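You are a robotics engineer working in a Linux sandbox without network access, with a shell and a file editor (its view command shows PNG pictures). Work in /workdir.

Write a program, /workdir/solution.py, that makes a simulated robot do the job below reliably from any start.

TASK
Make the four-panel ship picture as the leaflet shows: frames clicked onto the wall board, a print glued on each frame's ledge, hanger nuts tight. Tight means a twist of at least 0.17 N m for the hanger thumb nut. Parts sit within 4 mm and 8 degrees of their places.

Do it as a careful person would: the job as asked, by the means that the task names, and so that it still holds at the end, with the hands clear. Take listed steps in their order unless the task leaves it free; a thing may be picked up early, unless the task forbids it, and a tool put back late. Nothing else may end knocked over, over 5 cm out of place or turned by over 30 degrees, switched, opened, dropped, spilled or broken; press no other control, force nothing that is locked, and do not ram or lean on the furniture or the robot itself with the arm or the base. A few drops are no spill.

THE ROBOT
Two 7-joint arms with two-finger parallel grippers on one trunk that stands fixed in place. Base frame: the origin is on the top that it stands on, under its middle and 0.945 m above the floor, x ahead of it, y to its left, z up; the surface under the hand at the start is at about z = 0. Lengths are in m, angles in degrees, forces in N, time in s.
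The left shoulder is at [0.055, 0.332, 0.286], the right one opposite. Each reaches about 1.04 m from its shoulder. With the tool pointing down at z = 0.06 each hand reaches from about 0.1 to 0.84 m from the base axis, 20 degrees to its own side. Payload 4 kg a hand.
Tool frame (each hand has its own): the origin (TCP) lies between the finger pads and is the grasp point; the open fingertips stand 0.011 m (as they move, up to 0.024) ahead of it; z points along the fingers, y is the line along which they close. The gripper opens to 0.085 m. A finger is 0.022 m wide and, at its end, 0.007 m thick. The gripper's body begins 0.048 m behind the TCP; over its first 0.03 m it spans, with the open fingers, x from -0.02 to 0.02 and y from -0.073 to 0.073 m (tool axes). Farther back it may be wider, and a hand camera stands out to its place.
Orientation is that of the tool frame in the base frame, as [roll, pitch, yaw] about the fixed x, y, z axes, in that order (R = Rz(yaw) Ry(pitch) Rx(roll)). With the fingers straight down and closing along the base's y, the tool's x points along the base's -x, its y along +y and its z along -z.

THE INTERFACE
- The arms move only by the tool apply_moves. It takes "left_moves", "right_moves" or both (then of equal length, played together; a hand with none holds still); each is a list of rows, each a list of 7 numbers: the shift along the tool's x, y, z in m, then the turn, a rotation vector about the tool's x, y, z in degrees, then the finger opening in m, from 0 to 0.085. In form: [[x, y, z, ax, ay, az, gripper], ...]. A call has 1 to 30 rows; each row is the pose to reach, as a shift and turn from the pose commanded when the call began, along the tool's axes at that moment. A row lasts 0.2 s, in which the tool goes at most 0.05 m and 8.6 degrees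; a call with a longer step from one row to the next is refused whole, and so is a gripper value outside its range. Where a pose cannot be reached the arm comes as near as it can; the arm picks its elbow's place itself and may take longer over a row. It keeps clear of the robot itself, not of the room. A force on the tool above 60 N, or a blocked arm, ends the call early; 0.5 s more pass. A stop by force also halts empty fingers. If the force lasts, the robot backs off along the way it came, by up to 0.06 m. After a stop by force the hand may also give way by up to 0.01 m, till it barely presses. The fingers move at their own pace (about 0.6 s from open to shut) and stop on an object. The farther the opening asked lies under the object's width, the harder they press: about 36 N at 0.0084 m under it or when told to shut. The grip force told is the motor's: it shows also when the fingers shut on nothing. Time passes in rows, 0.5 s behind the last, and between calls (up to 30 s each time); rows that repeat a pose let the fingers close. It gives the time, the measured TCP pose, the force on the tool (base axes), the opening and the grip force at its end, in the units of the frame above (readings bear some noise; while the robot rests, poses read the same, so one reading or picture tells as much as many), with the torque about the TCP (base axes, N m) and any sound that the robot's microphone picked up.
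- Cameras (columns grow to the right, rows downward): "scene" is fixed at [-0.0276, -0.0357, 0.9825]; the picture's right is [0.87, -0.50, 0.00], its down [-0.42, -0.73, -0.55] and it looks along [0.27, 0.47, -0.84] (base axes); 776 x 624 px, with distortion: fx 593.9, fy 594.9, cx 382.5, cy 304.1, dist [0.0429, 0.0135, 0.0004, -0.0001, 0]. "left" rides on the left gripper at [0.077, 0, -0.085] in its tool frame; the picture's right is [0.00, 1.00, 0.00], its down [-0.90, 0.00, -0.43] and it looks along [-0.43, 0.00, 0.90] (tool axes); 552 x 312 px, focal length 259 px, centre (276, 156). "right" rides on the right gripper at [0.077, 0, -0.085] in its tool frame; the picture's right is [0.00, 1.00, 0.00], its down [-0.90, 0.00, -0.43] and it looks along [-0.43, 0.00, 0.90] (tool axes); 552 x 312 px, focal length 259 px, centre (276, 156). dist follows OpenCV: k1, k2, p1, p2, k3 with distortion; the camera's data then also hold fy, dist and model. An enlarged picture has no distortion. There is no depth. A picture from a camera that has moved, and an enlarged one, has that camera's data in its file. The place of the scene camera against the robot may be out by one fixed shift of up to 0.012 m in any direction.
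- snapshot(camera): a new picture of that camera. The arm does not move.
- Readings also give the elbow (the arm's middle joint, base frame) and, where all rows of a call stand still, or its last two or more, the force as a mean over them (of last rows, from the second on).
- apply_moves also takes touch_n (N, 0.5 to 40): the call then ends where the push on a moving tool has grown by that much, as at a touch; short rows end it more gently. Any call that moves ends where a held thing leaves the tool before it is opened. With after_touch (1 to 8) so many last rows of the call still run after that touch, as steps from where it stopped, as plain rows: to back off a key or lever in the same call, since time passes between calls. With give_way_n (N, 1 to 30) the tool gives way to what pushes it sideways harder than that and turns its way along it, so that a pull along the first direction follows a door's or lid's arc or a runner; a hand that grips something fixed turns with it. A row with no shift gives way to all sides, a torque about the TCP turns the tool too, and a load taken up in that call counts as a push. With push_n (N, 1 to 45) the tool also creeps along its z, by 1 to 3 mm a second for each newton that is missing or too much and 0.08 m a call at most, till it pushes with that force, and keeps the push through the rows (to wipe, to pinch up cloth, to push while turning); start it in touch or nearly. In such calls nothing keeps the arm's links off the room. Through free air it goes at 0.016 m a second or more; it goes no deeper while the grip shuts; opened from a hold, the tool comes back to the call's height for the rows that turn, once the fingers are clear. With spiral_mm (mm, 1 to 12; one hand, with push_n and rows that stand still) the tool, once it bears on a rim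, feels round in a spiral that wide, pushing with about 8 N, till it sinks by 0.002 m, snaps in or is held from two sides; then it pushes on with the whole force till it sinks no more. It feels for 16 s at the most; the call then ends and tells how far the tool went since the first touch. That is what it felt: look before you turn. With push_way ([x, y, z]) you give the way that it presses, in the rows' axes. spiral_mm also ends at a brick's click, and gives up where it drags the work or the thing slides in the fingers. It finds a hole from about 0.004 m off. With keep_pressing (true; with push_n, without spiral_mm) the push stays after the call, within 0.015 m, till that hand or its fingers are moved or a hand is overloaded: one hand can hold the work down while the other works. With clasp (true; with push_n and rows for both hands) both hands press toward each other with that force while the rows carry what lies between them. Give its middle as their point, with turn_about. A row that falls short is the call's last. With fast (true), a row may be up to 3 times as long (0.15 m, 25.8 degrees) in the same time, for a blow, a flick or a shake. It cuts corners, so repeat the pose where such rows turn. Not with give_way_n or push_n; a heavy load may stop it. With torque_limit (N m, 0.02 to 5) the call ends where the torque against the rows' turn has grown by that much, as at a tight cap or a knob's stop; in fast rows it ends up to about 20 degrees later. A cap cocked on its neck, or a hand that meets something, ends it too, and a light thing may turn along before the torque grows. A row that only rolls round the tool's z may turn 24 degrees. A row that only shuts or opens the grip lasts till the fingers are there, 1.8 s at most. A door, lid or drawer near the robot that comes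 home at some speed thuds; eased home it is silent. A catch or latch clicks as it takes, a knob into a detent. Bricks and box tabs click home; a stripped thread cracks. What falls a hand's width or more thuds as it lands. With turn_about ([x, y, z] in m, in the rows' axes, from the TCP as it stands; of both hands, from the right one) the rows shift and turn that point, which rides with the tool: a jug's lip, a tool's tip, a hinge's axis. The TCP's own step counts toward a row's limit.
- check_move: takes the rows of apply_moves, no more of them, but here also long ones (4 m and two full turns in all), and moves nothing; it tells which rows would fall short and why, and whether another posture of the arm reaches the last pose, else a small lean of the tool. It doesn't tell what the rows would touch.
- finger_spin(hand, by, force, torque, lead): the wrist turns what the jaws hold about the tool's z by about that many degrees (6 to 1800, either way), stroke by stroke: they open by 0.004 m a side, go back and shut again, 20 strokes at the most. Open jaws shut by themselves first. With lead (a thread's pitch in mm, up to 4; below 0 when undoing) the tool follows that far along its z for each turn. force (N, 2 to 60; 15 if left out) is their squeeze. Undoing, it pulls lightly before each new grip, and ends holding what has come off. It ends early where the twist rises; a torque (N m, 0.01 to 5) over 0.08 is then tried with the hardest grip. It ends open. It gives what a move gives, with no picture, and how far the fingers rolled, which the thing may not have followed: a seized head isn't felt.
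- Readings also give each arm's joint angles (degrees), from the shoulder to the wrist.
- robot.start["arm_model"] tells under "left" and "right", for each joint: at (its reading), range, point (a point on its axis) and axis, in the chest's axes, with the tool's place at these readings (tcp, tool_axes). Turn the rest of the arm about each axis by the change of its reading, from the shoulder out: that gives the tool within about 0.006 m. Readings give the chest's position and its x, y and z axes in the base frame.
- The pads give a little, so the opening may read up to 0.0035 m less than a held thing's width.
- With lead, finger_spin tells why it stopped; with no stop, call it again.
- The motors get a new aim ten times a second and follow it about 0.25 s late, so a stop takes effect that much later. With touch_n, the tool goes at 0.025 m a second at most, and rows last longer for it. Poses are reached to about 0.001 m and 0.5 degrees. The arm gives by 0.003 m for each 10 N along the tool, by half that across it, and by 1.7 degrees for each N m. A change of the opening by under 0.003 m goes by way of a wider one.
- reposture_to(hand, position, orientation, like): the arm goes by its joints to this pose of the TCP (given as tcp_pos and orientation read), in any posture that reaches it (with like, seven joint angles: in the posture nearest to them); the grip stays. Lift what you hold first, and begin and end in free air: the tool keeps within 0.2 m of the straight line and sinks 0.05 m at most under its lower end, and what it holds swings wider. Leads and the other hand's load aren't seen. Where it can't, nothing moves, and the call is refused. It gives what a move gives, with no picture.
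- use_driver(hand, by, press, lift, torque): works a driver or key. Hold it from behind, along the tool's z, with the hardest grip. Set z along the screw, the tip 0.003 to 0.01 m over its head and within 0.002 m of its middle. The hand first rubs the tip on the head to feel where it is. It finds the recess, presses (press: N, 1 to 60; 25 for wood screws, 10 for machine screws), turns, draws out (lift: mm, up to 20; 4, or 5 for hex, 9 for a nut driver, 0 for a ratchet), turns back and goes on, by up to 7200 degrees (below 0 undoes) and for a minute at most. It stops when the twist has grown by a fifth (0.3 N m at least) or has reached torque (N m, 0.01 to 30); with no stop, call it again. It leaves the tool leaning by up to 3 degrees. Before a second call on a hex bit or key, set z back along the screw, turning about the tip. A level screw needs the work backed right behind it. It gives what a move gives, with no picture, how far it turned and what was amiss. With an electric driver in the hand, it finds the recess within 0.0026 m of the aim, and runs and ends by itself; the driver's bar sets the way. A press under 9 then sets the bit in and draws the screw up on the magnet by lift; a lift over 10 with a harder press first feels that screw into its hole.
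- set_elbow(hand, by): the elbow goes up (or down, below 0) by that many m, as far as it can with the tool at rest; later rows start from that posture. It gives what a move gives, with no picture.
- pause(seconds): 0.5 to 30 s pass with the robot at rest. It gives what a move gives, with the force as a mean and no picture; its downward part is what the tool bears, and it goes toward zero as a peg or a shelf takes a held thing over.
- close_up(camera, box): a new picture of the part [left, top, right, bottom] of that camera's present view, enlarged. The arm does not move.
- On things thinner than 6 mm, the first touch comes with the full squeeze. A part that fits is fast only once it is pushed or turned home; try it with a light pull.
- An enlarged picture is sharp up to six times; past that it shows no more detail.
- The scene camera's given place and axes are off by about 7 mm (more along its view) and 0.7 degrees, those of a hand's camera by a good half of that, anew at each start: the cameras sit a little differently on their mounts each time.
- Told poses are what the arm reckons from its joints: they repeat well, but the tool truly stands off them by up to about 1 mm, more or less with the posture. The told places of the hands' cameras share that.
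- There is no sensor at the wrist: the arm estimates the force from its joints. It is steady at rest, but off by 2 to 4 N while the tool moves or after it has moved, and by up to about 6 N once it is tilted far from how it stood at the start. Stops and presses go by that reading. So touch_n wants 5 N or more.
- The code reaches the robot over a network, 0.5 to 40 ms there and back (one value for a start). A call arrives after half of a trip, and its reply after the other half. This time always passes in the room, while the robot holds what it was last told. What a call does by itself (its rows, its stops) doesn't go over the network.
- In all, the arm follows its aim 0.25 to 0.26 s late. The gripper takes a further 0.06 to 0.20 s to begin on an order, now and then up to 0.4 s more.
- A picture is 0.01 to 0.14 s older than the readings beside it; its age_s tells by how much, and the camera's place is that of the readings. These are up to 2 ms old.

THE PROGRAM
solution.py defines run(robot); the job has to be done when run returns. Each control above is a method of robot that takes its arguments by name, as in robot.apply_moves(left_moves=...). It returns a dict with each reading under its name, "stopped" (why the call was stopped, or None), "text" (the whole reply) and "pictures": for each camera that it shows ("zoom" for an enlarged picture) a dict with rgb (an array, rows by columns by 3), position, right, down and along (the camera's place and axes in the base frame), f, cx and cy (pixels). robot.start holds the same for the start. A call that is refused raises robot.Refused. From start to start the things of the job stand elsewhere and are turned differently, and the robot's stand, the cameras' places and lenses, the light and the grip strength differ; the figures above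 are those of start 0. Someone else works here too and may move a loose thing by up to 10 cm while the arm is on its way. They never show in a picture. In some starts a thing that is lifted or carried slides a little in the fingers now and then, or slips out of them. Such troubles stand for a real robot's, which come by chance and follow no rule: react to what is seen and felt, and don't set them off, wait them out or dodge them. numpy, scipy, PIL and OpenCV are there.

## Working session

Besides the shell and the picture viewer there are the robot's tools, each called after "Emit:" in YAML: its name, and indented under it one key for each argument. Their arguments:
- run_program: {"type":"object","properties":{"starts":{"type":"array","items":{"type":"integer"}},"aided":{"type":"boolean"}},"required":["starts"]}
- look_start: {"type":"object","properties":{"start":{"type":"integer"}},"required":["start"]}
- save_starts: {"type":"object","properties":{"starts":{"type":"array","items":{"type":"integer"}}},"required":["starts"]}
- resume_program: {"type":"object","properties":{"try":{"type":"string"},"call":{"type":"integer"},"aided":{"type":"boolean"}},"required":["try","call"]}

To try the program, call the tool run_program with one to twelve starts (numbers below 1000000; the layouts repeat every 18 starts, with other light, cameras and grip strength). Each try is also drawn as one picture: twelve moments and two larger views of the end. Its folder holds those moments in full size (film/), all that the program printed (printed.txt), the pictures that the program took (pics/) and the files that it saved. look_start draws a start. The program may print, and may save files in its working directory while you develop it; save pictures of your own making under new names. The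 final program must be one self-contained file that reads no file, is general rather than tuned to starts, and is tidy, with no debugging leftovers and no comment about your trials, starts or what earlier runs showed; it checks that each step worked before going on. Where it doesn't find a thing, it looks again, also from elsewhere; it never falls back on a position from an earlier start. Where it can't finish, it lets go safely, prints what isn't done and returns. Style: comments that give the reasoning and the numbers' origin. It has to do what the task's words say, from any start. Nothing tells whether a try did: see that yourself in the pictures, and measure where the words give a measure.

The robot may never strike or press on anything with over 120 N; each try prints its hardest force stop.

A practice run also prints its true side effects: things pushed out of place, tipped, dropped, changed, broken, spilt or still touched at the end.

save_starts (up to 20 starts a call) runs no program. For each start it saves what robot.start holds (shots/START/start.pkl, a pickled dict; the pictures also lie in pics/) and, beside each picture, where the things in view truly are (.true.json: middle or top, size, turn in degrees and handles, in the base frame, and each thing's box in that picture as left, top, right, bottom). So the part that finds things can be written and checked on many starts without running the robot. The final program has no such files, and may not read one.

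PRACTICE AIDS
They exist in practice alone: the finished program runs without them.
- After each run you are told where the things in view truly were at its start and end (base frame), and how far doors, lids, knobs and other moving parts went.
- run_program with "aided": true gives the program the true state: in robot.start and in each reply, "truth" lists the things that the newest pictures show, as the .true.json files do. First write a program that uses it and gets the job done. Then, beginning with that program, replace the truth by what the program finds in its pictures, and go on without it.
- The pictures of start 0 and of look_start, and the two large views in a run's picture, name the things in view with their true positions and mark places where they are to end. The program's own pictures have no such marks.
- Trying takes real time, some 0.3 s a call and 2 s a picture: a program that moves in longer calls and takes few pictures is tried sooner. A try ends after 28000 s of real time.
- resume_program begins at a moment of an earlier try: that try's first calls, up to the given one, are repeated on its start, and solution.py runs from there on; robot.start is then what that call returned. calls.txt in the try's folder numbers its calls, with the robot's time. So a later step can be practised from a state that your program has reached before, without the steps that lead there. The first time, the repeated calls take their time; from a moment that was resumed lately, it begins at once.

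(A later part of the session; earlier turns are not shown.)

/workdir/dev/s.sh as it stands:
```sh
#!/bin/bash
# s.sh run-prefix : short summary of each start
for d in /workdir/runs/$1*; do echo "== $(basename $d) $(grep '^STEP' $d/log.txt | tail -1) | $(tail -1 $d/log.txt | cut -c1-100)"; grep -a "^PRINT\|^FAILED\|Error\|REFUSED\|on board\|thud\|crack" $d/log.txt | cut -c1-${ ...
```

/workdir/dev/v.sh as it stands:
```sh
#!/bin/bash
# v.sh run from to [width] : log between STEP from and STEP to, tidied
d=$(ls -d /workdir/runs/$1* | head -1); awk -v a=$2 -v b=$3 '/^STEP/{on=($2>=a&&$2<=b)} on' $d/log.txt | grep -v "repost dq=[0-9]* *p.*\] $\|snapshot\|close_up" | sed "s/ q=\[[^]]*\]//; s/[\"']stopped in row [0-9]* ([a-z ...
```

```bash
cd /workdir; dev/s.sh 038 230
```

```text
== 038_start0 STEP 6 put the glue back call 233 t 0 | END 6 22
  #235 l t=472 apply_ 1r[-0.0, -0.0, 0.0, 0.0, -0.0, 0.0, 70.0]  p=[341.8, 293.0, 114.8] f=[-1.0, 0.8, 1.0] w=69.8 gf=0.1 tz=0.07 q=[-24, 47, 1, 106, -30, 78, -15] ['heard: thud']
PRINT put the glue back: the right hand did not get the bottle
PRINT put the glue back: the glue bottle is out of reach
PRINT put the glue back: the glue bottle is out of reach
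PRINT put the glue back: the glue bottle is out of reach
PRINT put the glue back: the glue bottle is out of reach
PRINT put the glue back: the glue bottle is out of reach
PRINT put the glue back: the glue bottle is out of reach
PRINT put the glue back: the glue bottle is out of reach
FAILED
    ~on board: [('box', -133, -18, 25, 0, 0), ('box', 134, -18, 25, -180, 0), ('box', -44, -18, 25, 0, 0), ('box', 45, -18, 25, -180, 0)]
== 038_start146 STEP 21 leave the glue in its place call 767 t 1484 | END 22 22
PRINT click on frame 3: the frame is not where it was
   REFUSED reposture_to it found no way there; nothing moved
    ~on board: [('rock', -133, -17, 34, -1, 0), ('bow', -44, -16, 34, -1, 0), ('stern', 45, -18, 34, -1, 0), ('wave', 134, -18, 34, 0, 0), ('wall', -119, 94, 16, 0, 0), ('wall', 121, 92, 16, -1, 0), ('box', -133, -17, 25, -1, 0), 
== 038_start150 STEP 21 leave the glue in its place call 798 t 1514 | END 22 22
PRINT press the wave print: the wave print lay 3.3 mm high
    ~on board: [('rock', -133, -18, 34, 0, 0), ('bow', -45, -19, 34, 0, 0), ('stern', 45, -19, 34, 0, 0), ('wave', 134, -17, 34, 0, 0), ('wall', -120, 93, 16, 0, 0), ('wall', 120, 93, 16, 0, 0), ('box', -44, -18, 25, 0, 0), ('box'
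== 038_start153 STEP 10 press the bow print call 321 t 0 | END 10 22
PRINT press the bow print: the bow print lay 4.3 mm high
PRINT press the bow print: the bow print lay 4.1 mm high
PRINT press the bow print: the bow print lay 4.1 mm high
PRINT press the bow print: the bow print lay 4.2 mm high
PRINT press the bow print: the bow print lay 4.2 mm high
PRINT press the bow print: the bow print lay 4.3 mm high
PRINT press the bow print: the bow print lay 4.5 mm high
PRINT press the bow print: the bow print lay 4.2 mm high
FAILED
    ~on board: [('rock', -133, -17, 34, 0, 0), ('bow', -44, -15, 36, 0, 2), ('box', -133, -18, 25, 0, 0), ('box', 134, -17, 25, -180, 0), ('box', -44, -18, 25, 0, 0), ('box', 45, -18, 25, 0, 0)]
== 038_start156 STEP 17 put on nut 1 call 461 t 0 | END 17 22
PRINT put on nut 1: the nut is out of reach
PRINT put on nut 1: the glue bottle is out of reach
PRINT put on nut 1: the nut is out of reach
PRINT put on nut 1: the glue bottle is out of reach
PRINT put on nut 1: the nut is out of reach
PRINT put on nut 1: the glue bottle is out of reach
PRINT put on nut 1: the nut is out of reach
PRINT put on nut 1: the glue bottle is out of reach
FAILED
    ~on board: [('rock', -134, -18, 34, 0, 0), ('bow', -45, -18, 34, 1, 0), ('stern', 45, -17, 34, 1, 0), ('wave', 133, -17, 34, 0, 0), ('wall', 120, 94, 16, 0, 0), ('wall', -120, 94, 16, 0, 0), ('box', -133, -19, 25, -180, 0), ('
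== 038_start157 STEP 21 leave the glue in its place call 733 t 1421 | END 22 22
   REFUSED reposture_to it found no way there; nothing moved
    ~on board: [('rock', -134, -18, 34, 0, 0), ('bow', -45, -18, 34, 0, 0), ('stern', 44, -18, 34, 0, 0), ('wave', 134, -18, 34, 0, 0), ('wall', -120, 93, 16, 1, 0), ('wall', 119, 94, 16, 0, 0), ('box', -134, -19, 25, 0, 0), ('box
== 038_start158 STEP 18 tighten nut 1 call 577 t 0 | END 18 22
PRINT click on frame 4: the left arm was stopped: stopped (left hand): the held thing left the tool; the commanded pose is now the measured one
PRINT press the stern print: the stern print lay 3.6 mm high
PRINT put on hanger 1: the hanger is not between the fingers
PRINT put on hanger 1: the hanger does not show in the fingers
PRINT tighten nut 1: the fingers met something by the nut
PRINT tighten nut 1: the fingers met something by the nut
PRINT tighten nut 1: the fingers met something by the nut
PRINT tighten nut 1: the fingers met something by the nut
PRINT tighten nut 1: the fingers met something by the nut
PRINT tighten nut 1: the fingers met something by the nut
PRINT tighten nut 1: the fingers met something by the nut
PRINT tighten nut 1: the fingers met something by the nut
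FAILED
    ~on board: [('rock', -135, -17, 34, -1, 0), ('bow', -46, -18, 34, 0, 1), ('stern', 45, -16, 34, 0, 0), ('wave', 133, -18, 34, 0, 0), ('wall', 119, 94, 16, 0, 0), ('wall', -121, 94, 16, -2, 0), ('box', -134, -17, 25, 0, 0), ('b
== 038_start159 STEP 21 leave the glue in its place call 759 t 1470 | END 22 22
   REFUSED reposture_to it found no way there; nothing moved
PRINT press the stern print: the stern print lay 4.1 mm high
PRINT put on nut 1: the nut does not sit in its place
PRINT put on nut 2: the nut does not sit in its place
    ~on board: [('rock', -134, -19, 34, 1, 0), ('bow', -44, -17, 34, 0, 0), ('stern', 46, -18, 34, 0, 0), ('wave', 133, -19, 34, 0, 0), ('wall', -121, 94, 16, 2, 0), ('wall', 120, 94, 16, 0, 0), ('box', -134, -19, 25, 0, 0), ('box
== 038_start160 STEP 21 leave the glue in its place call 753 t 1402 | END 22 22
   REFUSED reposture_to it found no way there; nothing moved
    ~on board: [('rock', -134, -17, 34, 0, 0), ('bow', -45, -18, 34, 0, 0), ('stern', 45, -18, 34, 1, 0), ('wave', 134, -18, 34, 0, 0), ('wall', 120, 94, 16, 0, 0), ('wall', -119, 95, 16, -4, 0), ('box', -134, -17, 25, 0, 0), ('bo
== 038_start161 STEP 10 press the bow print call 325 t 0 | END 10 22
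   REFUSED reposture_to it found no way there; nothing moved
PRINT press the bow print: the bow print lay 4.2 mm high
PRINT press the bow print: the bow print lay 4.1 mm high
PRINT press the bow print: the bow print lay 3.9 mm high
PRINT press the bow print: the bow print lay 4.2 mm high
PRINT press the bow print: the bow print lay 4.1 mm high
PRINT press the bow print: the bow print lay 4.1 mm high
PRINT press the bow print: the bow print lay 4.0 mm high
PRINT press the bow print: the bow print lay 3.9 mm high
FAILED
    ~on board: [('rock', -133, -18, 34, 1, 0), ('bow', -45, -17, 36, 0, 2), ('box', -133, -19, 25, 0, 0), ('box', 45, -18, 25, 0, 0), ('box', -44, -18, 25, 0, 0), ('box', 134, -18, 25, 0, 0)]
== 038_start54 STEP 21 leave the glue in its place call 482 t 966 | END 22 22
PRINT lay the rock print: the rock print had to be turned over
PRINT put on hanger 1: the hanger does not sit in its place
    ~on board: [('rock', -133, -19, 34, 0, 0), ('bow', -45, -17, 34, -1, 0), ('wall', -119, 95, 16, -2, 0), ('box', -133, -18, 25, 0, 0), ('box', -44, -18, 25, 0, 0), ('thumb', -119, 90, 25, 17, 0)]
== 038_start72 STEP 21 leave the glue in its place call 365 t 760 | END 22 22
PRINT put on hanger 1: the hanger does not sit in its place
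    ~on board: [('wall', 121, 94, 16, -1, 0), ('wall', -121, 95, 16, 5, 0), ('thumb', 120, 90, 25, -66, 0), ('thumb', -120, 91, 25, 60, 0)]
```

```bash
cd /workdir && dev/v.sh 038_start153 9 10 190 | head -90
```

```text
STEP 9 lay the bow print call 297 t 591
    ~see_board board n=620 share=0.92/0.63 d=[-1.2,0.8,0.0] r=[0,0,-0.3] | vs truth [0.7,-0.6,-8.0] yaw -0.1 tilt 0/0
    ~pick bow print at [0.282,0.153,0.02] left cost 13 tilt 12 final True
  #300 l t=595 1r[0,0,0,0,0,0,70.0]  p=[297.3,555.0,264.7] f=[1.7,1.3,-0.4] w=70.5 gf=0.0 tz=-0.05 
  #303 l t=605 1r[0.1,-0.3,0,0,0,0,70.0]  p=[298.5,151.3,110.3] f=[0.5,1.0,-0.4] w=70.0 gf=0.1 tz=0.13 
    ~reach_for print n=122 share=0.93/0.68 d=[0.1,0.6,-0.3] r=[1.0,-0.3,-0.0] | vs truth [0.7,0.5,-2.5] yaw 0.2 tilt 1/0
  #305 l t=606 2r[1.2,-1.5,49.7,0.1,0,0.3,70.0]  p=[289.5,153.5,60.9] f=[-0.8,-0.6,-1.0] w=70.0 gf=0.0 tz=0.03 
    ~reach_for print n=122 share=0.89/0.66 d=[0.1,0.1,-0.9] r=[0.4,-0.2,-0.1] | vs truth [0.6,0.5,-1.5] yaw 0.1 tilt 0/0
  #307 l t=608 8r[-0.1,0,30.0,0,0,0,70.0] T6 p=[282.8,154.7,32.1] f=[0.9,1.0,0.5] w=70.0 gf=0.0 tz=0.15 
  #308 l t=609 1r[0,0,0,0,0,0,54.0]  p=[282.8,154.6,32.0] f=[0.7,1.4,0.4] w=58.0 gf=8.1 tz=0.16 
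  #309 l t=610 3r[-12.5,0,-58.7,0,0,0,54.0]  p=[282.9,154.3,92.0] f=[-1.7,-0.7,-0.3] w=58.0 gf=8.3 tz=0.01 
  #312 l t=617 3r[0,80.0,0,0,0,0,54.0]  p=[305.5,475.2,105.4] f=[1.0,-0.1,0.4] w=58.0 gf=8.2 tz=0.04 
  #314 l t=619 3r[0,-80.0,0,0,0,0,54.0]  p=[304.5,556.1,105.2] f=[-0.3,0.4,-0.5] w=58.0 gf=8.7 tz=0.06 
    ~board_by_mark frame n=251 share=0.71/0.56 d=[-0.5,1.6,0.0] r=[0,0,0.4] | vs truth [2.6,0.1,0.0] yaw 0.3 tilt 0/0
    ~see_load print n=101 share=0.97/0.72 d=[0.3,0.6,0.2] r=[-0.2,0.2,-0.0] | vs truth [1.2,0,-0.3] yaw -0.1 tilt 1/1
    ~see_load print n=101 share=0.97/0.72 d=[0.3,0.6,0.2] r=[-0.2,0.2,-0.0] | vs truth [1.2,0,-0.3] yaw -0.1 tilt 1/1
    ~see_load print n=101 share=0.97/0.72 d=[0.3,0.6,0.2] r=[-0.2,0.2,-0.0] | vs truth [1.2,0,-0.3] yaw -0.1 tilt 1/1
  #316 l t=622 11r[9.7,-0.8,39.1,-0.1,0,-0.4,54.0] T6 p=[306.4,556.1,64.5] f=[0.1,-0.2,0.5] w=58.0 gf=8.0 tz=0.12 
    ~true_up ([0.3,0,-0.6],[0.1,-0.1,0.2]) -> ([0.3,0,-0.6],[0.1,-0.1,0.2])
  #317 l t=624 10r[3.0,0,13.7,0,0,0,54.0] T6 p=[306.7,556.1,57.6] f=[-0.4,0,0.5] w=58.0 gf=8.2 tz=0.15 [TOUCH
  #318 l t=625 1r[0,0,0,0,0,0,63.0]  p=[306.7,556.0,57.5] f=[-0.9,0.8,-1.0] w=63.3 gf=0.0 tz=0.15 
  #319 l t=626 3r[0,0,-80.0,0,0,0,63.0]  p=[323.3,556.1,136.0] f=[0.1,0.3,-0.1] w=63.3 gf=0.0 tz=0.11 
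    ~inspect bow print from [305,556,34] True | vs truth [1.5,-0.3,2.5] yaw -0.2 tilt 0/2
STEP 10 press the bow print call 321 t 0
  #323 l t=638 2r[0.3,0.1,48.0,0,0,0,36.0]  p=[266.6,554.8,70.9] f=[-0.4,-0.4,0.3] w=36.5 gf=0.1 tz=0.11 
  #324 l t=640 12r[0,0,18.0,0,0,0,36.0] T6 p=[266.6,554.9,60.4] f=[1.1,0.1,2.1] w=36.5 gf=0.0 tz=0.03 [TOUCH
    ~feel high 1.1
  #325 l t=642 6r[0,0,0,0,0,0,36.0] {'push_n': 10,'push_way': [0.003490651415223732,0.0017453177327606492,0.9999923845803572]} p=[266.6,555.3,60.1] f=[0.5,-1.4,9.8] w=36.7 gf=0.9 tz=0.05 
  #326 l t=643 3r[-0.4,0,-60.0,0,0,0,36.0]  p=[267.0,555.5,117.9] f=[0.8,-0.5,-1.0] w=36.5 gf=0.1 tz=0.11 
  #328 l t=646 2r[0.2,0.2,48.0,0,0,0,36.0]  p=[342.2,556.5,71.3] f=[-0.1,1.8,-0.6] w=36.5 gf=0.0 tz=0.07 
  #329 l t=648 12r[0,0,18.0,0,0,0,36.0] T6 p=[342.3,556.7,63.6] f=[-0.1,0.3,1.4] w=36.5 gf=0.0 tz=0.13 [TOUCH
    ~feel high 4.3
  #330 l t=649 3r[-0.2,-0.1,-60.0,0,0,0,36.0]  p=[342.7,556.4,123.6] f=[0.2,0.1,-0.7] w=36.5 gf=0.0 tz=0.04 
    ~see_board board n=771 share=0.89/0.63 d=[0.3,-0.3,0.0] r=[0,0,0.0] | vs truth [0.4,-0.9,-8.0] yaw -0.1 tilt 0/0
    ~ease_in print n=97 share=1.00/0.96 d=[-0.1,0.4,-0.6] r=[-2.5,-1.0,0.3] | vs truth [0.7,-0.1,0.4] yaw -0.2 tilt 2/2
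    ~ease_in frame n=246 share=0.94/0.81 d=[-0.8,0,0.0] r=[0,0,0.3] | vs truth [0.6,0.1,0.0] yaw 0.2 tilt 0/0
  #336 l t=656 2r[0.3,0.1,48.0,0,0,0,36.0]  p=[304.2,555.7,70.6] f=[1.1,1.5,0.1] w=36.5 gf=0.0 tz=0.03 
  #337 l t=659 12r[0,0,18.0,0,0,0,36.0] T6 p=[304.2,555.4,61.9] f=[0.9,0,2.0] w=36.5 gf=0.0 tz=0.1 [TOUCH
    ~feel high 2.5
  #338 l t=660 5r[2.9,-3.7,0,0,0,-0.4,36.0] {'push_n': 5,'push_way': [-0.0017453283658983086,1.2246571757992125e-16,0.9999984769132876]} p=[301.2,551.8,61.9] f=[0.9,0.6,2.6] w=36.5 gf=0.8 tz
  #339 l t=662 8r[-0.2,7.8,0,0.1,0.3,0.2,36.0] {'push_n': 5,'push_way': [0.0034906514152237326,-0.0017453177327606496,0.9999923845803573]} p=[300.8,558.3,61.7] f=[0.3,-1.1,7.3] w=36.7 gf=0.9
  #340 l t=664 3r[-0.4,-2.7,0,-0.2,-0.2,-0.2,36.0] {'push_n': 5,'push_way': [-0.00523596383141958,0.0034906035662377187,0.9999801999887296]} p=[300.9,557.6,62.0] f=[-0.7,2.1,3.3] w=36.5 gf=0
  #341 l t=665 5r[-4.3,-2.0,0,0.2,0,0.3,36.0] {'push_n': 5,'push_way': [-0.0017453283658983088,-0.0034906460986588498,0.9999923845803571]} p=[305.0,555.4,62.3] f=[-1.7,1.3,5.0] w=36.5 gf=0.0
  #342 l t=667 8r[7.7,0.4,0,0.2,0,0.3,36.0] {'push_n': 5,'push_way': [-0.0017453283658983088,-0.0034906460986588498,0.9999923845803571]} p=[298.6,555.1,61.9] f=[1.6,-0.9,3.6] w=36.5 gf=0.5 t
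  #343 l t=668 3r[-2.7,0.5,0,0,0,-0.4,36.0] {'push_n': 5,'push_way': [-0.0017453283658983086,-1.2246571757992125e-16,0.9999984769132876]} p=[299.0,555.3,61.8] f=[-2.8,-1.2,6.0] w=36.5 gf=0.8
  #344 l t=669 3r[0,-0.2,-60.0,0,0,0,36.0]  p=[300.9,555.5,121.0] f=[-0.4,0.7,0.3] w=36.5 gf=0.2 tz=0.01 
PRINT press the bow print: the bow print lay 4.3 mm high
  #345 l t=671 4r[0,0,0,0,0,0,36.0]  p=[300.8,555.7,120.5] f=[-0.1,0.7,-0.2] w=36.5 gf=0.1 tz=0.03 
  #346 r t=672 4r[0,0,0,0,0,0,70.0]  p=[156.5,-588.4,368.0] f=[0.5,-0.3,-1.1] w=70.5 gf=0.2 tz=-0.02 
  #348 l t=674 2r[0.3,0.1,48.0,0,0,0,36.0]  p=[266.2,554.5,71.3] f=[1.2,0.2,-0.9] w=36.5 gf=0.1 tz=0.02 
  #349 l t=677 12r[0,0,18.0,0,0,0,36.0] T6 p=[266.5,555.2,60.7] f=[0.4,0,0.8] w=36.5 gf=0.3 tz=-0.02 [TOUCH
    ~feel high 1.3
  #350 l t=678 6r[0,0,0,0,0,0,36.0] {'push_n': 10,'push_way': [0.0017453283658983088,-1.2246402351402674e-16,0.9999984769132877]} p=[266.4,555.2,60.5] f=[-0.2,-0.2,10.2] w=36.5 gf=0.8 tz=-0.
  #351 l t=680 3r[-0.4,0.1,-60.0,0,0,0,36.0]  p=[266.3,554.7,116.8] f=[-0.8,0,0.4] w=36.5 gf=0.1 tz=0.02 
  #353 l t=682 2r[0.2,0.2,48.0,0,0,0,36.0]  p=[342.2,555.8,70.8] f=[-0.3,-0.6,0.3] w=36.5 gf=0.2 tz=0.13 
  #354 l t=684 13r[0,0,18.0,0,0,0,36.0] T6 p=[342.5,555.8,63.5] f=[0.3,1.1,1.8] w=36.5 gf=0.1 tz=0.1 [TOUCH
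    ~feel high 4.1
  #355 l t=685 3r[-0.1,0,-60.0,0,0,0,36.0]  p=[342.2,555.9,123.3] f=[0.8,0.6,0.0] w=36.5 gf=0.2 tz=0.0 
    ~see_board board n=766 share=0.85/0.60 d=[-0.1,1.1,0.0] r=[0,0,0.4] | vs truth [1.5,-0.8,-8.0] yaw 0.3 tilt 0/0
    ~ease_in print n=97 share=1.00/0.97 d=[-0.1,0.4,0.4] r=[-0.7,-1.9,0.3] | vs truth [0.8,-0.1,0.7] yaw -0.2 tilt 2/2
    ~ease_in frame n=244 share=0.93/0.80 d=[-0.9,-0.8,0.0] r=[0,0,-0.1] | vs truth [0.7,0.1,0.0] yaw 0.2 tilt 0/0
  #361 l t=693 2r[0.3,0.1,48.0,0,0,0,36.0]  p=[305.1,555.1,70.8] f=[0.1,-0.2,1.1] w=36.5 gf=0.0 tz=0.14 
  #362 l t=696 12r[0,0,18.0,0,0,0,36.0] T6 p=[305.3,555.5,62.1] f=[0.2,1.3,1.1] w=36.5 gf=0.0 tz=0.12 [TOUCH
    ~feel high 2.8
  #363 l t=697 5r[2.9,-3.7,0,0,0,-0.4,36.0] {'push_n': 5,'push_way': [0.0017453283658983086,-0.0017453257076118797,0.9999969538288952]} p=[302.7,551.7,61.9] f=[1.6,2.2,3.7] w=36.5 gf=0.1 tz=
  #364 l t=699 9r[0.2,8.0,0,-0.1,0.1,0.1,36.0] {'push_n': 5,'push_way': [0.0034906514152237317,1.224538591186597e-16,0.9999939076577905]} p=[302.0,558.2,61.8] f=[0.3,-3.2,6.4] w=36.7 gf=0.9 
  #365 l t=700 3r[-0.3,-2.5,0,-0.1,-0.1,-0.1,36.0] {'push_n': 5,'push_way': [1.925929944387236e-34,-1.2246467991473535e-16,1.0]} p=[301.9,557.9,61.9] f=[-0.4,1.9,5.1] w=36.7 gf=0.7 tz=-0.05 
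  #366 l t=702 5r[-4.4,-2.2,0,0.2,-0.1,0.1,36.0] {'push_n': 5,'push_way': [1.3552527156068805e-20,-0.005235963831419822,0.9999862922474269]} p=[305.1,555.0,62.3] f=[-2.3,0.4,3.9] w=36.5 gf=0
  #367 l t=704 7r[6.7,0.8,0,0,-0.3,0.1,36.0] {'push_n': 5,'push_way': [-0.003490651415223732,-0.0017453177327606494,0.9999923845803574]} p=[301.4,555.4,61.6] f=[2.8,-1.0,5.3] w=36.5 gf=0.5 t
  #368 l t=705 1r[-1.0,0.3,0,0,0.5,0,36.0] {'push_n': 5,'push_way': [0.010471784116245792,-0.001745232668436631,0.9999436463623117]} p=[301.4,555.5,61.7] f=[0.8,-1.8,6.3] w=36.5 gf=0.6 tz=0.
  #369 l t=706 3r[-0.1,0.1,-60.0,0,0,0,36.0]  p=[301.0,555.6,120.2] f=[0.4,0.8,-0.7] w=36.5 gf=0.1 tz=0.11 
PRINT press the bow print: the bow print lay 4.1 mm high
  #370 l t=707 4r[0,0,0,0,0,0,36.0]  p=[301.1,555.7,119.7] f=[0.4,0.9,-0.8] w=36.5 gf=0.0 tz=0.19 
  #371 r t=708 4r[0,0,0,0,0,0,70.0]  p=[156.5,-588.4,368.0] f=[1.7,-0.9,0.4] w=70.5 gf=0.1 tz=0.17 
  #373 l t=710 2r[0.3,0.1,48.0,0,0,0,36.0]  p=[266.8,554.1,71.1] f=[0.8,0.3,0.7] w=36.5 gf=0.1 tz=0.05 
  #374 l t=713 12r[0,0,18.0,0,0,0,36.0] T6 p=[266.8,554.4,60.8] f=[0.0,-0.3,1.1] w=36.5 gf=0.0 tz=0.14 [TOUCH
    ~feel high 1.5
  #375 l t=715 6r[0,0,0,0,0,0,36.0] {'push_n': 10,'push_way': [-3.3881317890172014e-21,-0.0017453283658983225,0.9999984769132875]} p=[266.8,554.6,60.5] f=[-1.7,-1.4,10.9] w=36.7 gf=1.2 tz=0.
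  #376 l t=716 3r[-0.2,0.1,-60.0,0,0,0,36.0]  p=[267.0,555.0,116.7] f=[0.2,0.7,-0.7] w=36.5 gf=0.0 tz=0.09 
  #378 l t=718 2r[0.2,0.2,48.0,0,0,0,36.0]  p=[342.6,555.8,70.9] f=[0.1,1.0,-0.8] w=36.5 gf=0.0 tz=0.04 
  #379 l t=720 12r[0,0,18.0,0,0,0,36.0] T6 p=[342.6,556.1,63.4] f=[-0.2,0.9,-0.2] w=36.5 gf=0.0 tz=0.18 [TOUCH
    ~feel high 4.1
  #380 l t=721 3r[0,0.1,-60.0,0,0,0,36.0]  p=[342.7,555.8,123.9] f=[1.2,0.8,-0.1] w=36.5 gf=0.0 tz=0.0 
    ~see_board board n=757 share=0.78/0.53 d=[-0.1,1.1,0.0] r=[0,0,-0.3] | vs truth [2.5,-0.6,-8.0] yaw 0.0 tilt 0/0
    ~ease_in print n=98 share=1.00/0.97 d=[0,0.6,0.9] r=[0.1,0.5,0.1] | vs truth [0.8,0.1,0.5] yaw -0.2 tilt 2/2
    ~ease_in frame n=244 share=0.93/0.80 d=[-0.8,-2.1,0.0] r=[0,0,0.2] | vs truth [0.6,0.3,0.0] yaw 0.2 tilt 0/0
  #386 l t=729 2r[0.3,0.1,48.0,0,0,0,36.0]  p=[305.8,555.6,70.6] f=[-0.8,0.3,1.0] w=36.5 gf=0.0 tz=0.19 
  #387 l t=731 12r[0,0,18.0,0,0,0,36.0] T6 p=[305.9,556.1,62.1] f=[0.1,-0.2,1.4] w=36.5 gf=0.1 tz=0.06 [TOUCH
    ~feel high 2.8
  #388 l t=733 5r[3.0,-3.7,0,0,0,-0.4,36.0] {'push_n': 5,'push_way': [0,0.001745328365898323,0.9999984769132877]} p=[304.5,552.9,62.0] f=[1.5,1.8,4.5] w=36.7 gf=0.5 tz=0.09 
```

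```bash
cd /workdir && for s in 146 150 153 156 157 158 159 160 161 54; do echo "== $s"; grep -a "^STEP.*\(lay\|press\)\|board_by_mark\|~see_load print\|~feel\|~inspect.*print\|~inspect.* from .*, 34\]" runs/038_start$s/log.txt | awk '/^STEP 7/{on=1} /^STEP 14/{last=1} on' | grep -av "stud\|mark hanger" | sed 's/    ~//; s/board_by_mark/mark/; s/ call.*//' | grep -a "mark\|, 34\]" | cut -c1-150 | head -8; done
```

```text
== 146
mark frame n=219 share=0.78/0.52 d=[-1.5, -1.6, 0.0] r=[0.0, 0.0, 0.1] | vs truth [0.5, 0.7, 0.0] yaw 0.3 tilt 0/0
inspect rock print from [303, 637, 34] True | vs truth [-0.3, 0.6, -0.9] yaw -0.1 tilt 0/0
mark frame n=288 share=0.72/0.53 d=[-1.1, -0.2, 0.0] r=[0.0, 0.0, 0.0] | vs truth [0.4, 1.3, 0.0] yaw -0.4 tilt 0/0
inspect bow print from [303, 549, 34] True | vs truth [0.1, 1.4, -0.7] yaw 0.1 tilt 0/0
mark frame n=265 share=0.89/0.75 d=[-0.4, 0.6, 0.0] r=[0.0, 0.0, -0.1] | vs truth [-0.2, 0.9, 0.0] yaw 0.3 tilt 0/0
inspect stern print from [302, 460, 34] True | vs truth [0.3, 0.5, -0.4] yaw 0.1 tilt 0/0
mark frame n=268 share=0.81/0.66 d=[1.4, 1.0, 0.0] r=[0.0, 0.0, 0.1] | vs truth [0.4, 0.3, 0.0] yaw 0.4 tilt 0/0
inspect wave print from [302, 373, 34] True | vs truth [0.1, 0.8, -0.8] yaw -0.3 tilt 0/0
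== 150
mark frame n=223 share=0.82/0.58 d=[0.5, -0.7, 0.0] r=[0.0, 0.0, 0.0] | vs truth [-1.2, 0.4, 0.0] yaw 0.3 tilt 0/0
inspect rock print from [313, 564, 34] True | vs truth [-0.8, 0.1, -0.9] yaw 0.4 tilt 1/0
mark frame n=273 share=0.70/0.53 d=[-1.4, 0.2, 0.0] r=[0.0, 0.0, 0.4] | vs truth [-0.2, -0.1, 0.0] yaw -0.6 tilt 0/0
inspect bow print from [223, 564, 34] True | vs truth [-0.3, 0.7, 2.5] yaw 0.3 tilt 0/1
mark frame n=276 share=0.75/0.60 d=[-0.1, 0.0, 0.0] r=[0.0, 0.0, 0.3] | vs truth [-1.2, 0.6, 0.0] yaw 0.2 tilt 0/0
inspect stern print from [135, 564, 34] True | vs truth [-0.7, 0.0, -0.7] yaw -0.6 tilt 0/0
mark frame n=203 share=0.68/0.56 d=[-0.3, 4.3, 0.0] r=[0.0, 0.0, -0.1] | vs truth [-1.1, -5.3, 0.0] yaw 0.2 tilt 0/0
inspect wave print from [46, 562, 34] True | vs truth [-0.1, -0.4, -1.9] yaw -0.5 tilt 1/2
== 153
mark frame n=207 share=0.85/0.69 d=[-1.9, 1.5, 0.0] r=[0.0, 0.0, -0.4] | vs truth [0.6, 0.3, 0.0] yaw -0.2 tilt 0/0
inspect rock print from [302, 643, 34] True | vs truth [0.1, 0.7, -0.4] yaw 0.2 tilt 1/0
mark frame n=251 share=0.71/0.56 d=[-0.5, 1.6, 0.0] r=[0.0, 0.0, 0.4] | vs truth [2.6, 0.1, 0.0] yaw 0.3 tilt 0/0
inspect bow print from [305, 556, 34] True | vs truth [1.5, -0.3, 2.5] yaw -0.2 tilt 0/2
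== 156
mark frame n=239 share=0.79/0.64 d=[0.2, 0.7, 0.0] r=[0.0, 0.0, -0.2] | vs truth [-0.4, -1.1, 0.0] yaw 0.2 tilt 0/0
inspect rock print from [181, 41, 34] True | vs truth [-1.3, -1.0, -0.8] yaw 0.0 tilt 0/0
mark frame n=279 share=0.78/0.63 d=[-0.6, 1.3, 0.0] r=[0.0, 0.0, -0.3] | vs truth [-1.3, -1.0, 0.0] yaw 0.1 tilt 0/0
inspect bow print from [189, -48, 34] True | vs truth [-0.9, -1.4, -0.9] yaw -0.4 tilt 0/0
mark frame n=277 share=0.80/0.64 d=[-0.6, 0.9, 0.0] r=[0.0, 0.0, 0.5] | vs truth [-0.9, -1.0, 0.0] yaw 0.0 tilt 0/0
inspect stern print from [197, -137, 34] True | vs truth [-1.3, -0.7, -0.8] yaw 0.2 tilt 0/0
mark frame n=248 share=0.91/0.74 d=[-0.5, 0.6, 0.0] r=[0.0, 0.0, 0.2] | vs truth [-1.4, -1.1, 0.0] yaw -0.3 tilt 0/0
inspect wave print from [206, -225, 34] True | vs truth [-1.1, -0.7, -1.0] yaw -0.5 tilt 0/0
== 157
mark frame n=239 share=0.82/0.57 d=[-0.9, -1.8, 0.0] r=[0.0, 0.0, 0.5] | vs truth [1.0, 0.4, 0.0] yaw 0.2 tilt 0/0
inspect rock print from [305, 629, 34] True | vs truth [-0.2, 0.6, -1.1] yaw 0.2 tilt 0/0
mark frame n=276 share=0.71/0.55 d=[-1.1, 0.3, 0.0] r=[0.0, 0.0, -0.7] | vs truth [-0.5, 0.6, 0.0] yaw 0.2 tilt 0/0
inspect bow print from [302, 540, 34] True | vs truth [-1.0, 0.6, -0.5] yaw 0.2 tilt 0/0
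mark frame n=260 share=0.88/0.75 d=[-0.8, 0.6, 0.0] r=[0.0, 0.0, 0.1] | vs truth [-0.7, 0.6, 0.0] yaw 0.6 tilt 0/0
inspect stern print from [303, 452, 34] True | vs truth [-0.5, 0.6, -0.8] yaw 0.3 tilt 1/0
mark frame n=263 share=0.73/0.58 d=[0.3, 0.3, 0.0] r=[0.0, 0.0, 0.2] | vs truth [0.2, -0.0, 0.0] yaw 0.6 tilt 0/0
inspect wave print from [304, 363, 34] True | vs truth [-0.8, 0.5, -0.8] yaw 0.1 tilt 0/0
== 158
mark frame n=208 share=0.67/0.50 d=[-0.4, -0.5, 0.0] r=[0.0, 0.0, -0.1] | vs truth [-1.4, -0.6, 0.0] yaw -0.1 tilt 0/0
inspect rock print from [307, 330, 34] True | vs truth [-0.7, -1.2, -0.6] yaw 0.2 tilt 1/0
mark frame n=182 share=0.96/0.77 d=[-1.0, -0.1, 0.0] r=[0.0, 0.0, -0.2] | vs truth [-1.0, -0.3, 0.0] yaw -0.3 tilt 0/0
inspect bow print from [305, 241, 34] True | vs truth [-1.6, -1.3, 1.3] yaw -0.0 tilt 1/1
mark frame n=242 share=0.80/0.68 d=[0.9, 1.2, 0.0] r=[0.0, 0.0, -0.3] | vs truth [-0.4, -2.7, 0.0] yaw -0.4 tilt 0/0
inspect stern print from [303, 151, 34] True | vs truth [-1.1, -1.5, 0.7] yaw -0.7 tilt 4/5
mark frame n=280 share=0.65/0.58 d=[2.4, 0.3, 0.0] r=[0.0, 0.0, 0.4] | vs truth [-1.9, -2.8, 0.0] yaw -0.1 tilt 0/0
inspect wave print from [301, 64, 34] True | vs truth [-1.3, -1.1, 0.8] yaw -0.1 tilt 0/0
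== 159
mark frame n=237 share=0.80/0.58 d=[0.6, 0.6, 0.0] r=[0.0, 0.0, 0.2] | vs truth [0.1, -0.5, 0.0] yaw 0.1 tilt 0/0
inspect rock print from [301, 625, 34] True | vs truth [0.2, -0.5, 0.0] yaw -0.1 tilt 0/0
mark frame n=204 share=0.54/0.44 d=[-3.1, -1.4, 0.0] r=[0.0, 0.0, -0.1] | vs truth [-1.5, 1.2, 0.0] yaw -0.0 tilt 0/0
inspect bow print from [300, 534, 34] True | vs truth [0.3, -0.4, 0.6] yaw 0.1 tilt 0/0
mark frame n=269 share=0.69/0.61 d=[-0.4, -0.9, 0.0] r=[0.0, 0.0, -0.3] | vs truth [-1.2, -1.7, 0.0] yaw -0.0 tilt 0/0
inspect stern print from [298, 445, 34] True | vs truth [-1.0, -0.7, 1.1] yaw 0.1 tilt 5/5
mark frame n=269 share=0.70/0.57 d=[0.5, -2.2, 0.0] r=[0.0, 0.0, -0.2] | vs truth [-1.3, -1.1, 0.0] yaw -0.0 tilt 0/0
inspect wave print from [297, 357, 34] True | vs truth [-0.6, -1.2, 0.3] yaw 0.4 tilt 0/0
== 160
mark frame n=230 share=0.89/0.70 d=[1.1, -1.1, 0.0] r=[0.0, 0.0, 0.2] | vs truth [0.3, 0.5, 0.0] yaw -0.0 tilt 0/0
inspect rock print from [301, 635, 34] True | vs truth [-0.1, 0.6, -0.4] yaw 0.1 tilt 0/0
mark frame n=276 share=0.85/0.65 d=[1.0, -0.5, 0.0] r=[0.0, 0.0, -0.0] | vs truth [-0.1, 0.3, 0.0] yaw 0.1 tilt 0/0
inspect bow print from [300, 545, 34] True | vs truth [-0.5, -0.2, -0.2] yaw 0.4 tilt 0/0
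mark frame n=271 share=0.88/0.74 d=[1.7, 0.7, 0.0] r=[0.0, 0.0, 0.6] | vs truth [0.1, -0.3, 0.0] yaw 0.4 tilt 0/0
inspect stern print from [299, 456, 34] True | vs truth [-0.5, -0.2, -0.2] yaw -0.3 tilt 1/0
mark frame n=271 share=0.83/0.66 d=[0.9, 1.1, 0.0] r=[0.0, 0.0, 0.5] | vs truth [0.2, -0.0, 0.0] yaw 0.5 tilt 0/0
inspect wave print from [299, 367, 34] True | vs truth [-1.2, -0.6, -0.3] yaw -0.0 tilt 0/0
== 161
mark frame n=224 share=0.79/0.59 d=[-1.6, -2.5, 0.0] r=[0.0, 0.0, 0.6] | vs truth [-0.2, 1.0, 0.0] yaw 0.4 tilt 0/0
inspect rock print from [302, 633, 34] True | vs truth [-1.0, 0.9, -0.7] yaw -0.3 tilt 0/0
mark frame n=258 share=0.68/0.42 d=[-0.9, 0.7, 0.0] r=[0.0, 0.0, -0.3] | vs truth [0.3, 1.2, 0.0] yaw -0.1 tilt 0/0
inspect bow print from [300, 545, 34] True | vs truth [-0.2, 0.3, 2.5] yaw -0.3 tilt 0/2
== 54
mark frame n=245 share=0.95/0.72 d=[0.7, -0.1, 0.0] r=[0.0, 0.0, 0.0] | vs truth [0.0, -0.2, 0.0] yaw 0.1 tilt 0/0
inspect rock print from [300, 634, 34] True | vs truth [0.7, -0.2, -0.4] yaw 0.2 tilt 0/0
mark frame n=237 share=0.81/0.59 d=[-0.2, 0.7, 0.0] r=[0.0, 0.0, -0.4] | vs truth [1.0, 1.0, 0.0] yaw -0.3 tilt 0/0
inspect bow print from [300, 545, 34] True | vs truth [0.9, 0.6, -0.4] yaw -0.1 tilt 0/0
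```

```bash
cd /workdir && cat dev/k.py dev/kk.py; for s in 150 158 159 161; do echo $s; grep -a -B3 "board_by_mark frame" runs/038_start$s/log.txt | grep -a "close_up\|snapshot" | tr '\n' ' '; echo; done
```

```text
# k.py run n n n : show logged views with the kind's model drawn where it was expected
exec(open('/workdir/dev/data.py').read())
d=glob.glob('/workdir/runs/%s*'%sys.argv[1])[0]; ims=[]
NAMES={k.name:k for k in(BOARD,FRAME,PRINT,HANGER,NUT,BOTTLE)}
def view(d,n):
    k=loadk('%s/k%04d_v.pkl'%(d,n)); a=FA(None); a.mount=k['mount']; a.tint=k['tint']; a.opening=k['opening']; a.held=None; v=View(k['pic'],a); v.k=k; return v
if __name__=='__main__':
    for n in sys.argv[2:]:
        v=view(d,int(n.strip('p'))); ims.append(draw(v,NAMES[v.k['kind']],v.k['pose'],sc=700/v.rgb.shape[1]) if v.k['kind'] and 'p' not in n else cv2.resize(v.rgb,None,fx=700/v.rgb.shape[1],fy=700/v.rgb.shape[1],interpolation=cv2.INTER_CUBIC))
    show(ims,cols=2)
# kk.py name run:n run:n ... : views (gamma) with true pose drawn; suffix p = plain
import sys; A=sys.argv[1:]; sys.argv=['','035']
exec(open('/workdir/dev/k.py').read().split("if __name__")[0])
for a in A[1:]:
    r,n=a.split(':'); v=view(glob.glob('/workdir/runs/%s*'%r)[0],int(n.strip('pg'))); v.rgb=255*(v.rgb/255)**.6; sc=760/v.rgb.shape[1]
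    if 'p' in n: ims.append(cv2.resize(v.rgb,None,fx=sc,fy=sc,interpolation=cv2.INTER_CUBIC)); continue
    c=[u for u in v.k['truth'] if A[0] in u['name']]; p=v.k['pose'] if v.k['pose'] is not None else v.tool
    u=min(c,key=lambda u:norm(u['centre']-p[:3,3])); kind=KIND[u['name']]; P=p if 'g' in n else tpose(u)
    if kind is BOARD: P[2,3]=.007
    ims.append(draw(v,kind,P,sc=sc))
show(ims,cols=2)
150
  #285 close_up left   #334 close_up left   #370 close_up left   #405 close_up left 
158
  #294 close_up right   #329 close_up right   #363 close_up right   #416 close_up right 
159
  #279 close_up left   #316 close_up left   #351 close_up left   #406 close_up left 
161
  #278 close_up left   #315 close_up left 
```

```bash
cd /workdir && export OMP_NUM_THREADS=1 && python3 dev/kk.py frame 038_start153:313 038_start150:405 038_start158:363 038_start159:351 038_start161:315 038_start159:316
```

```text
(no output)
```

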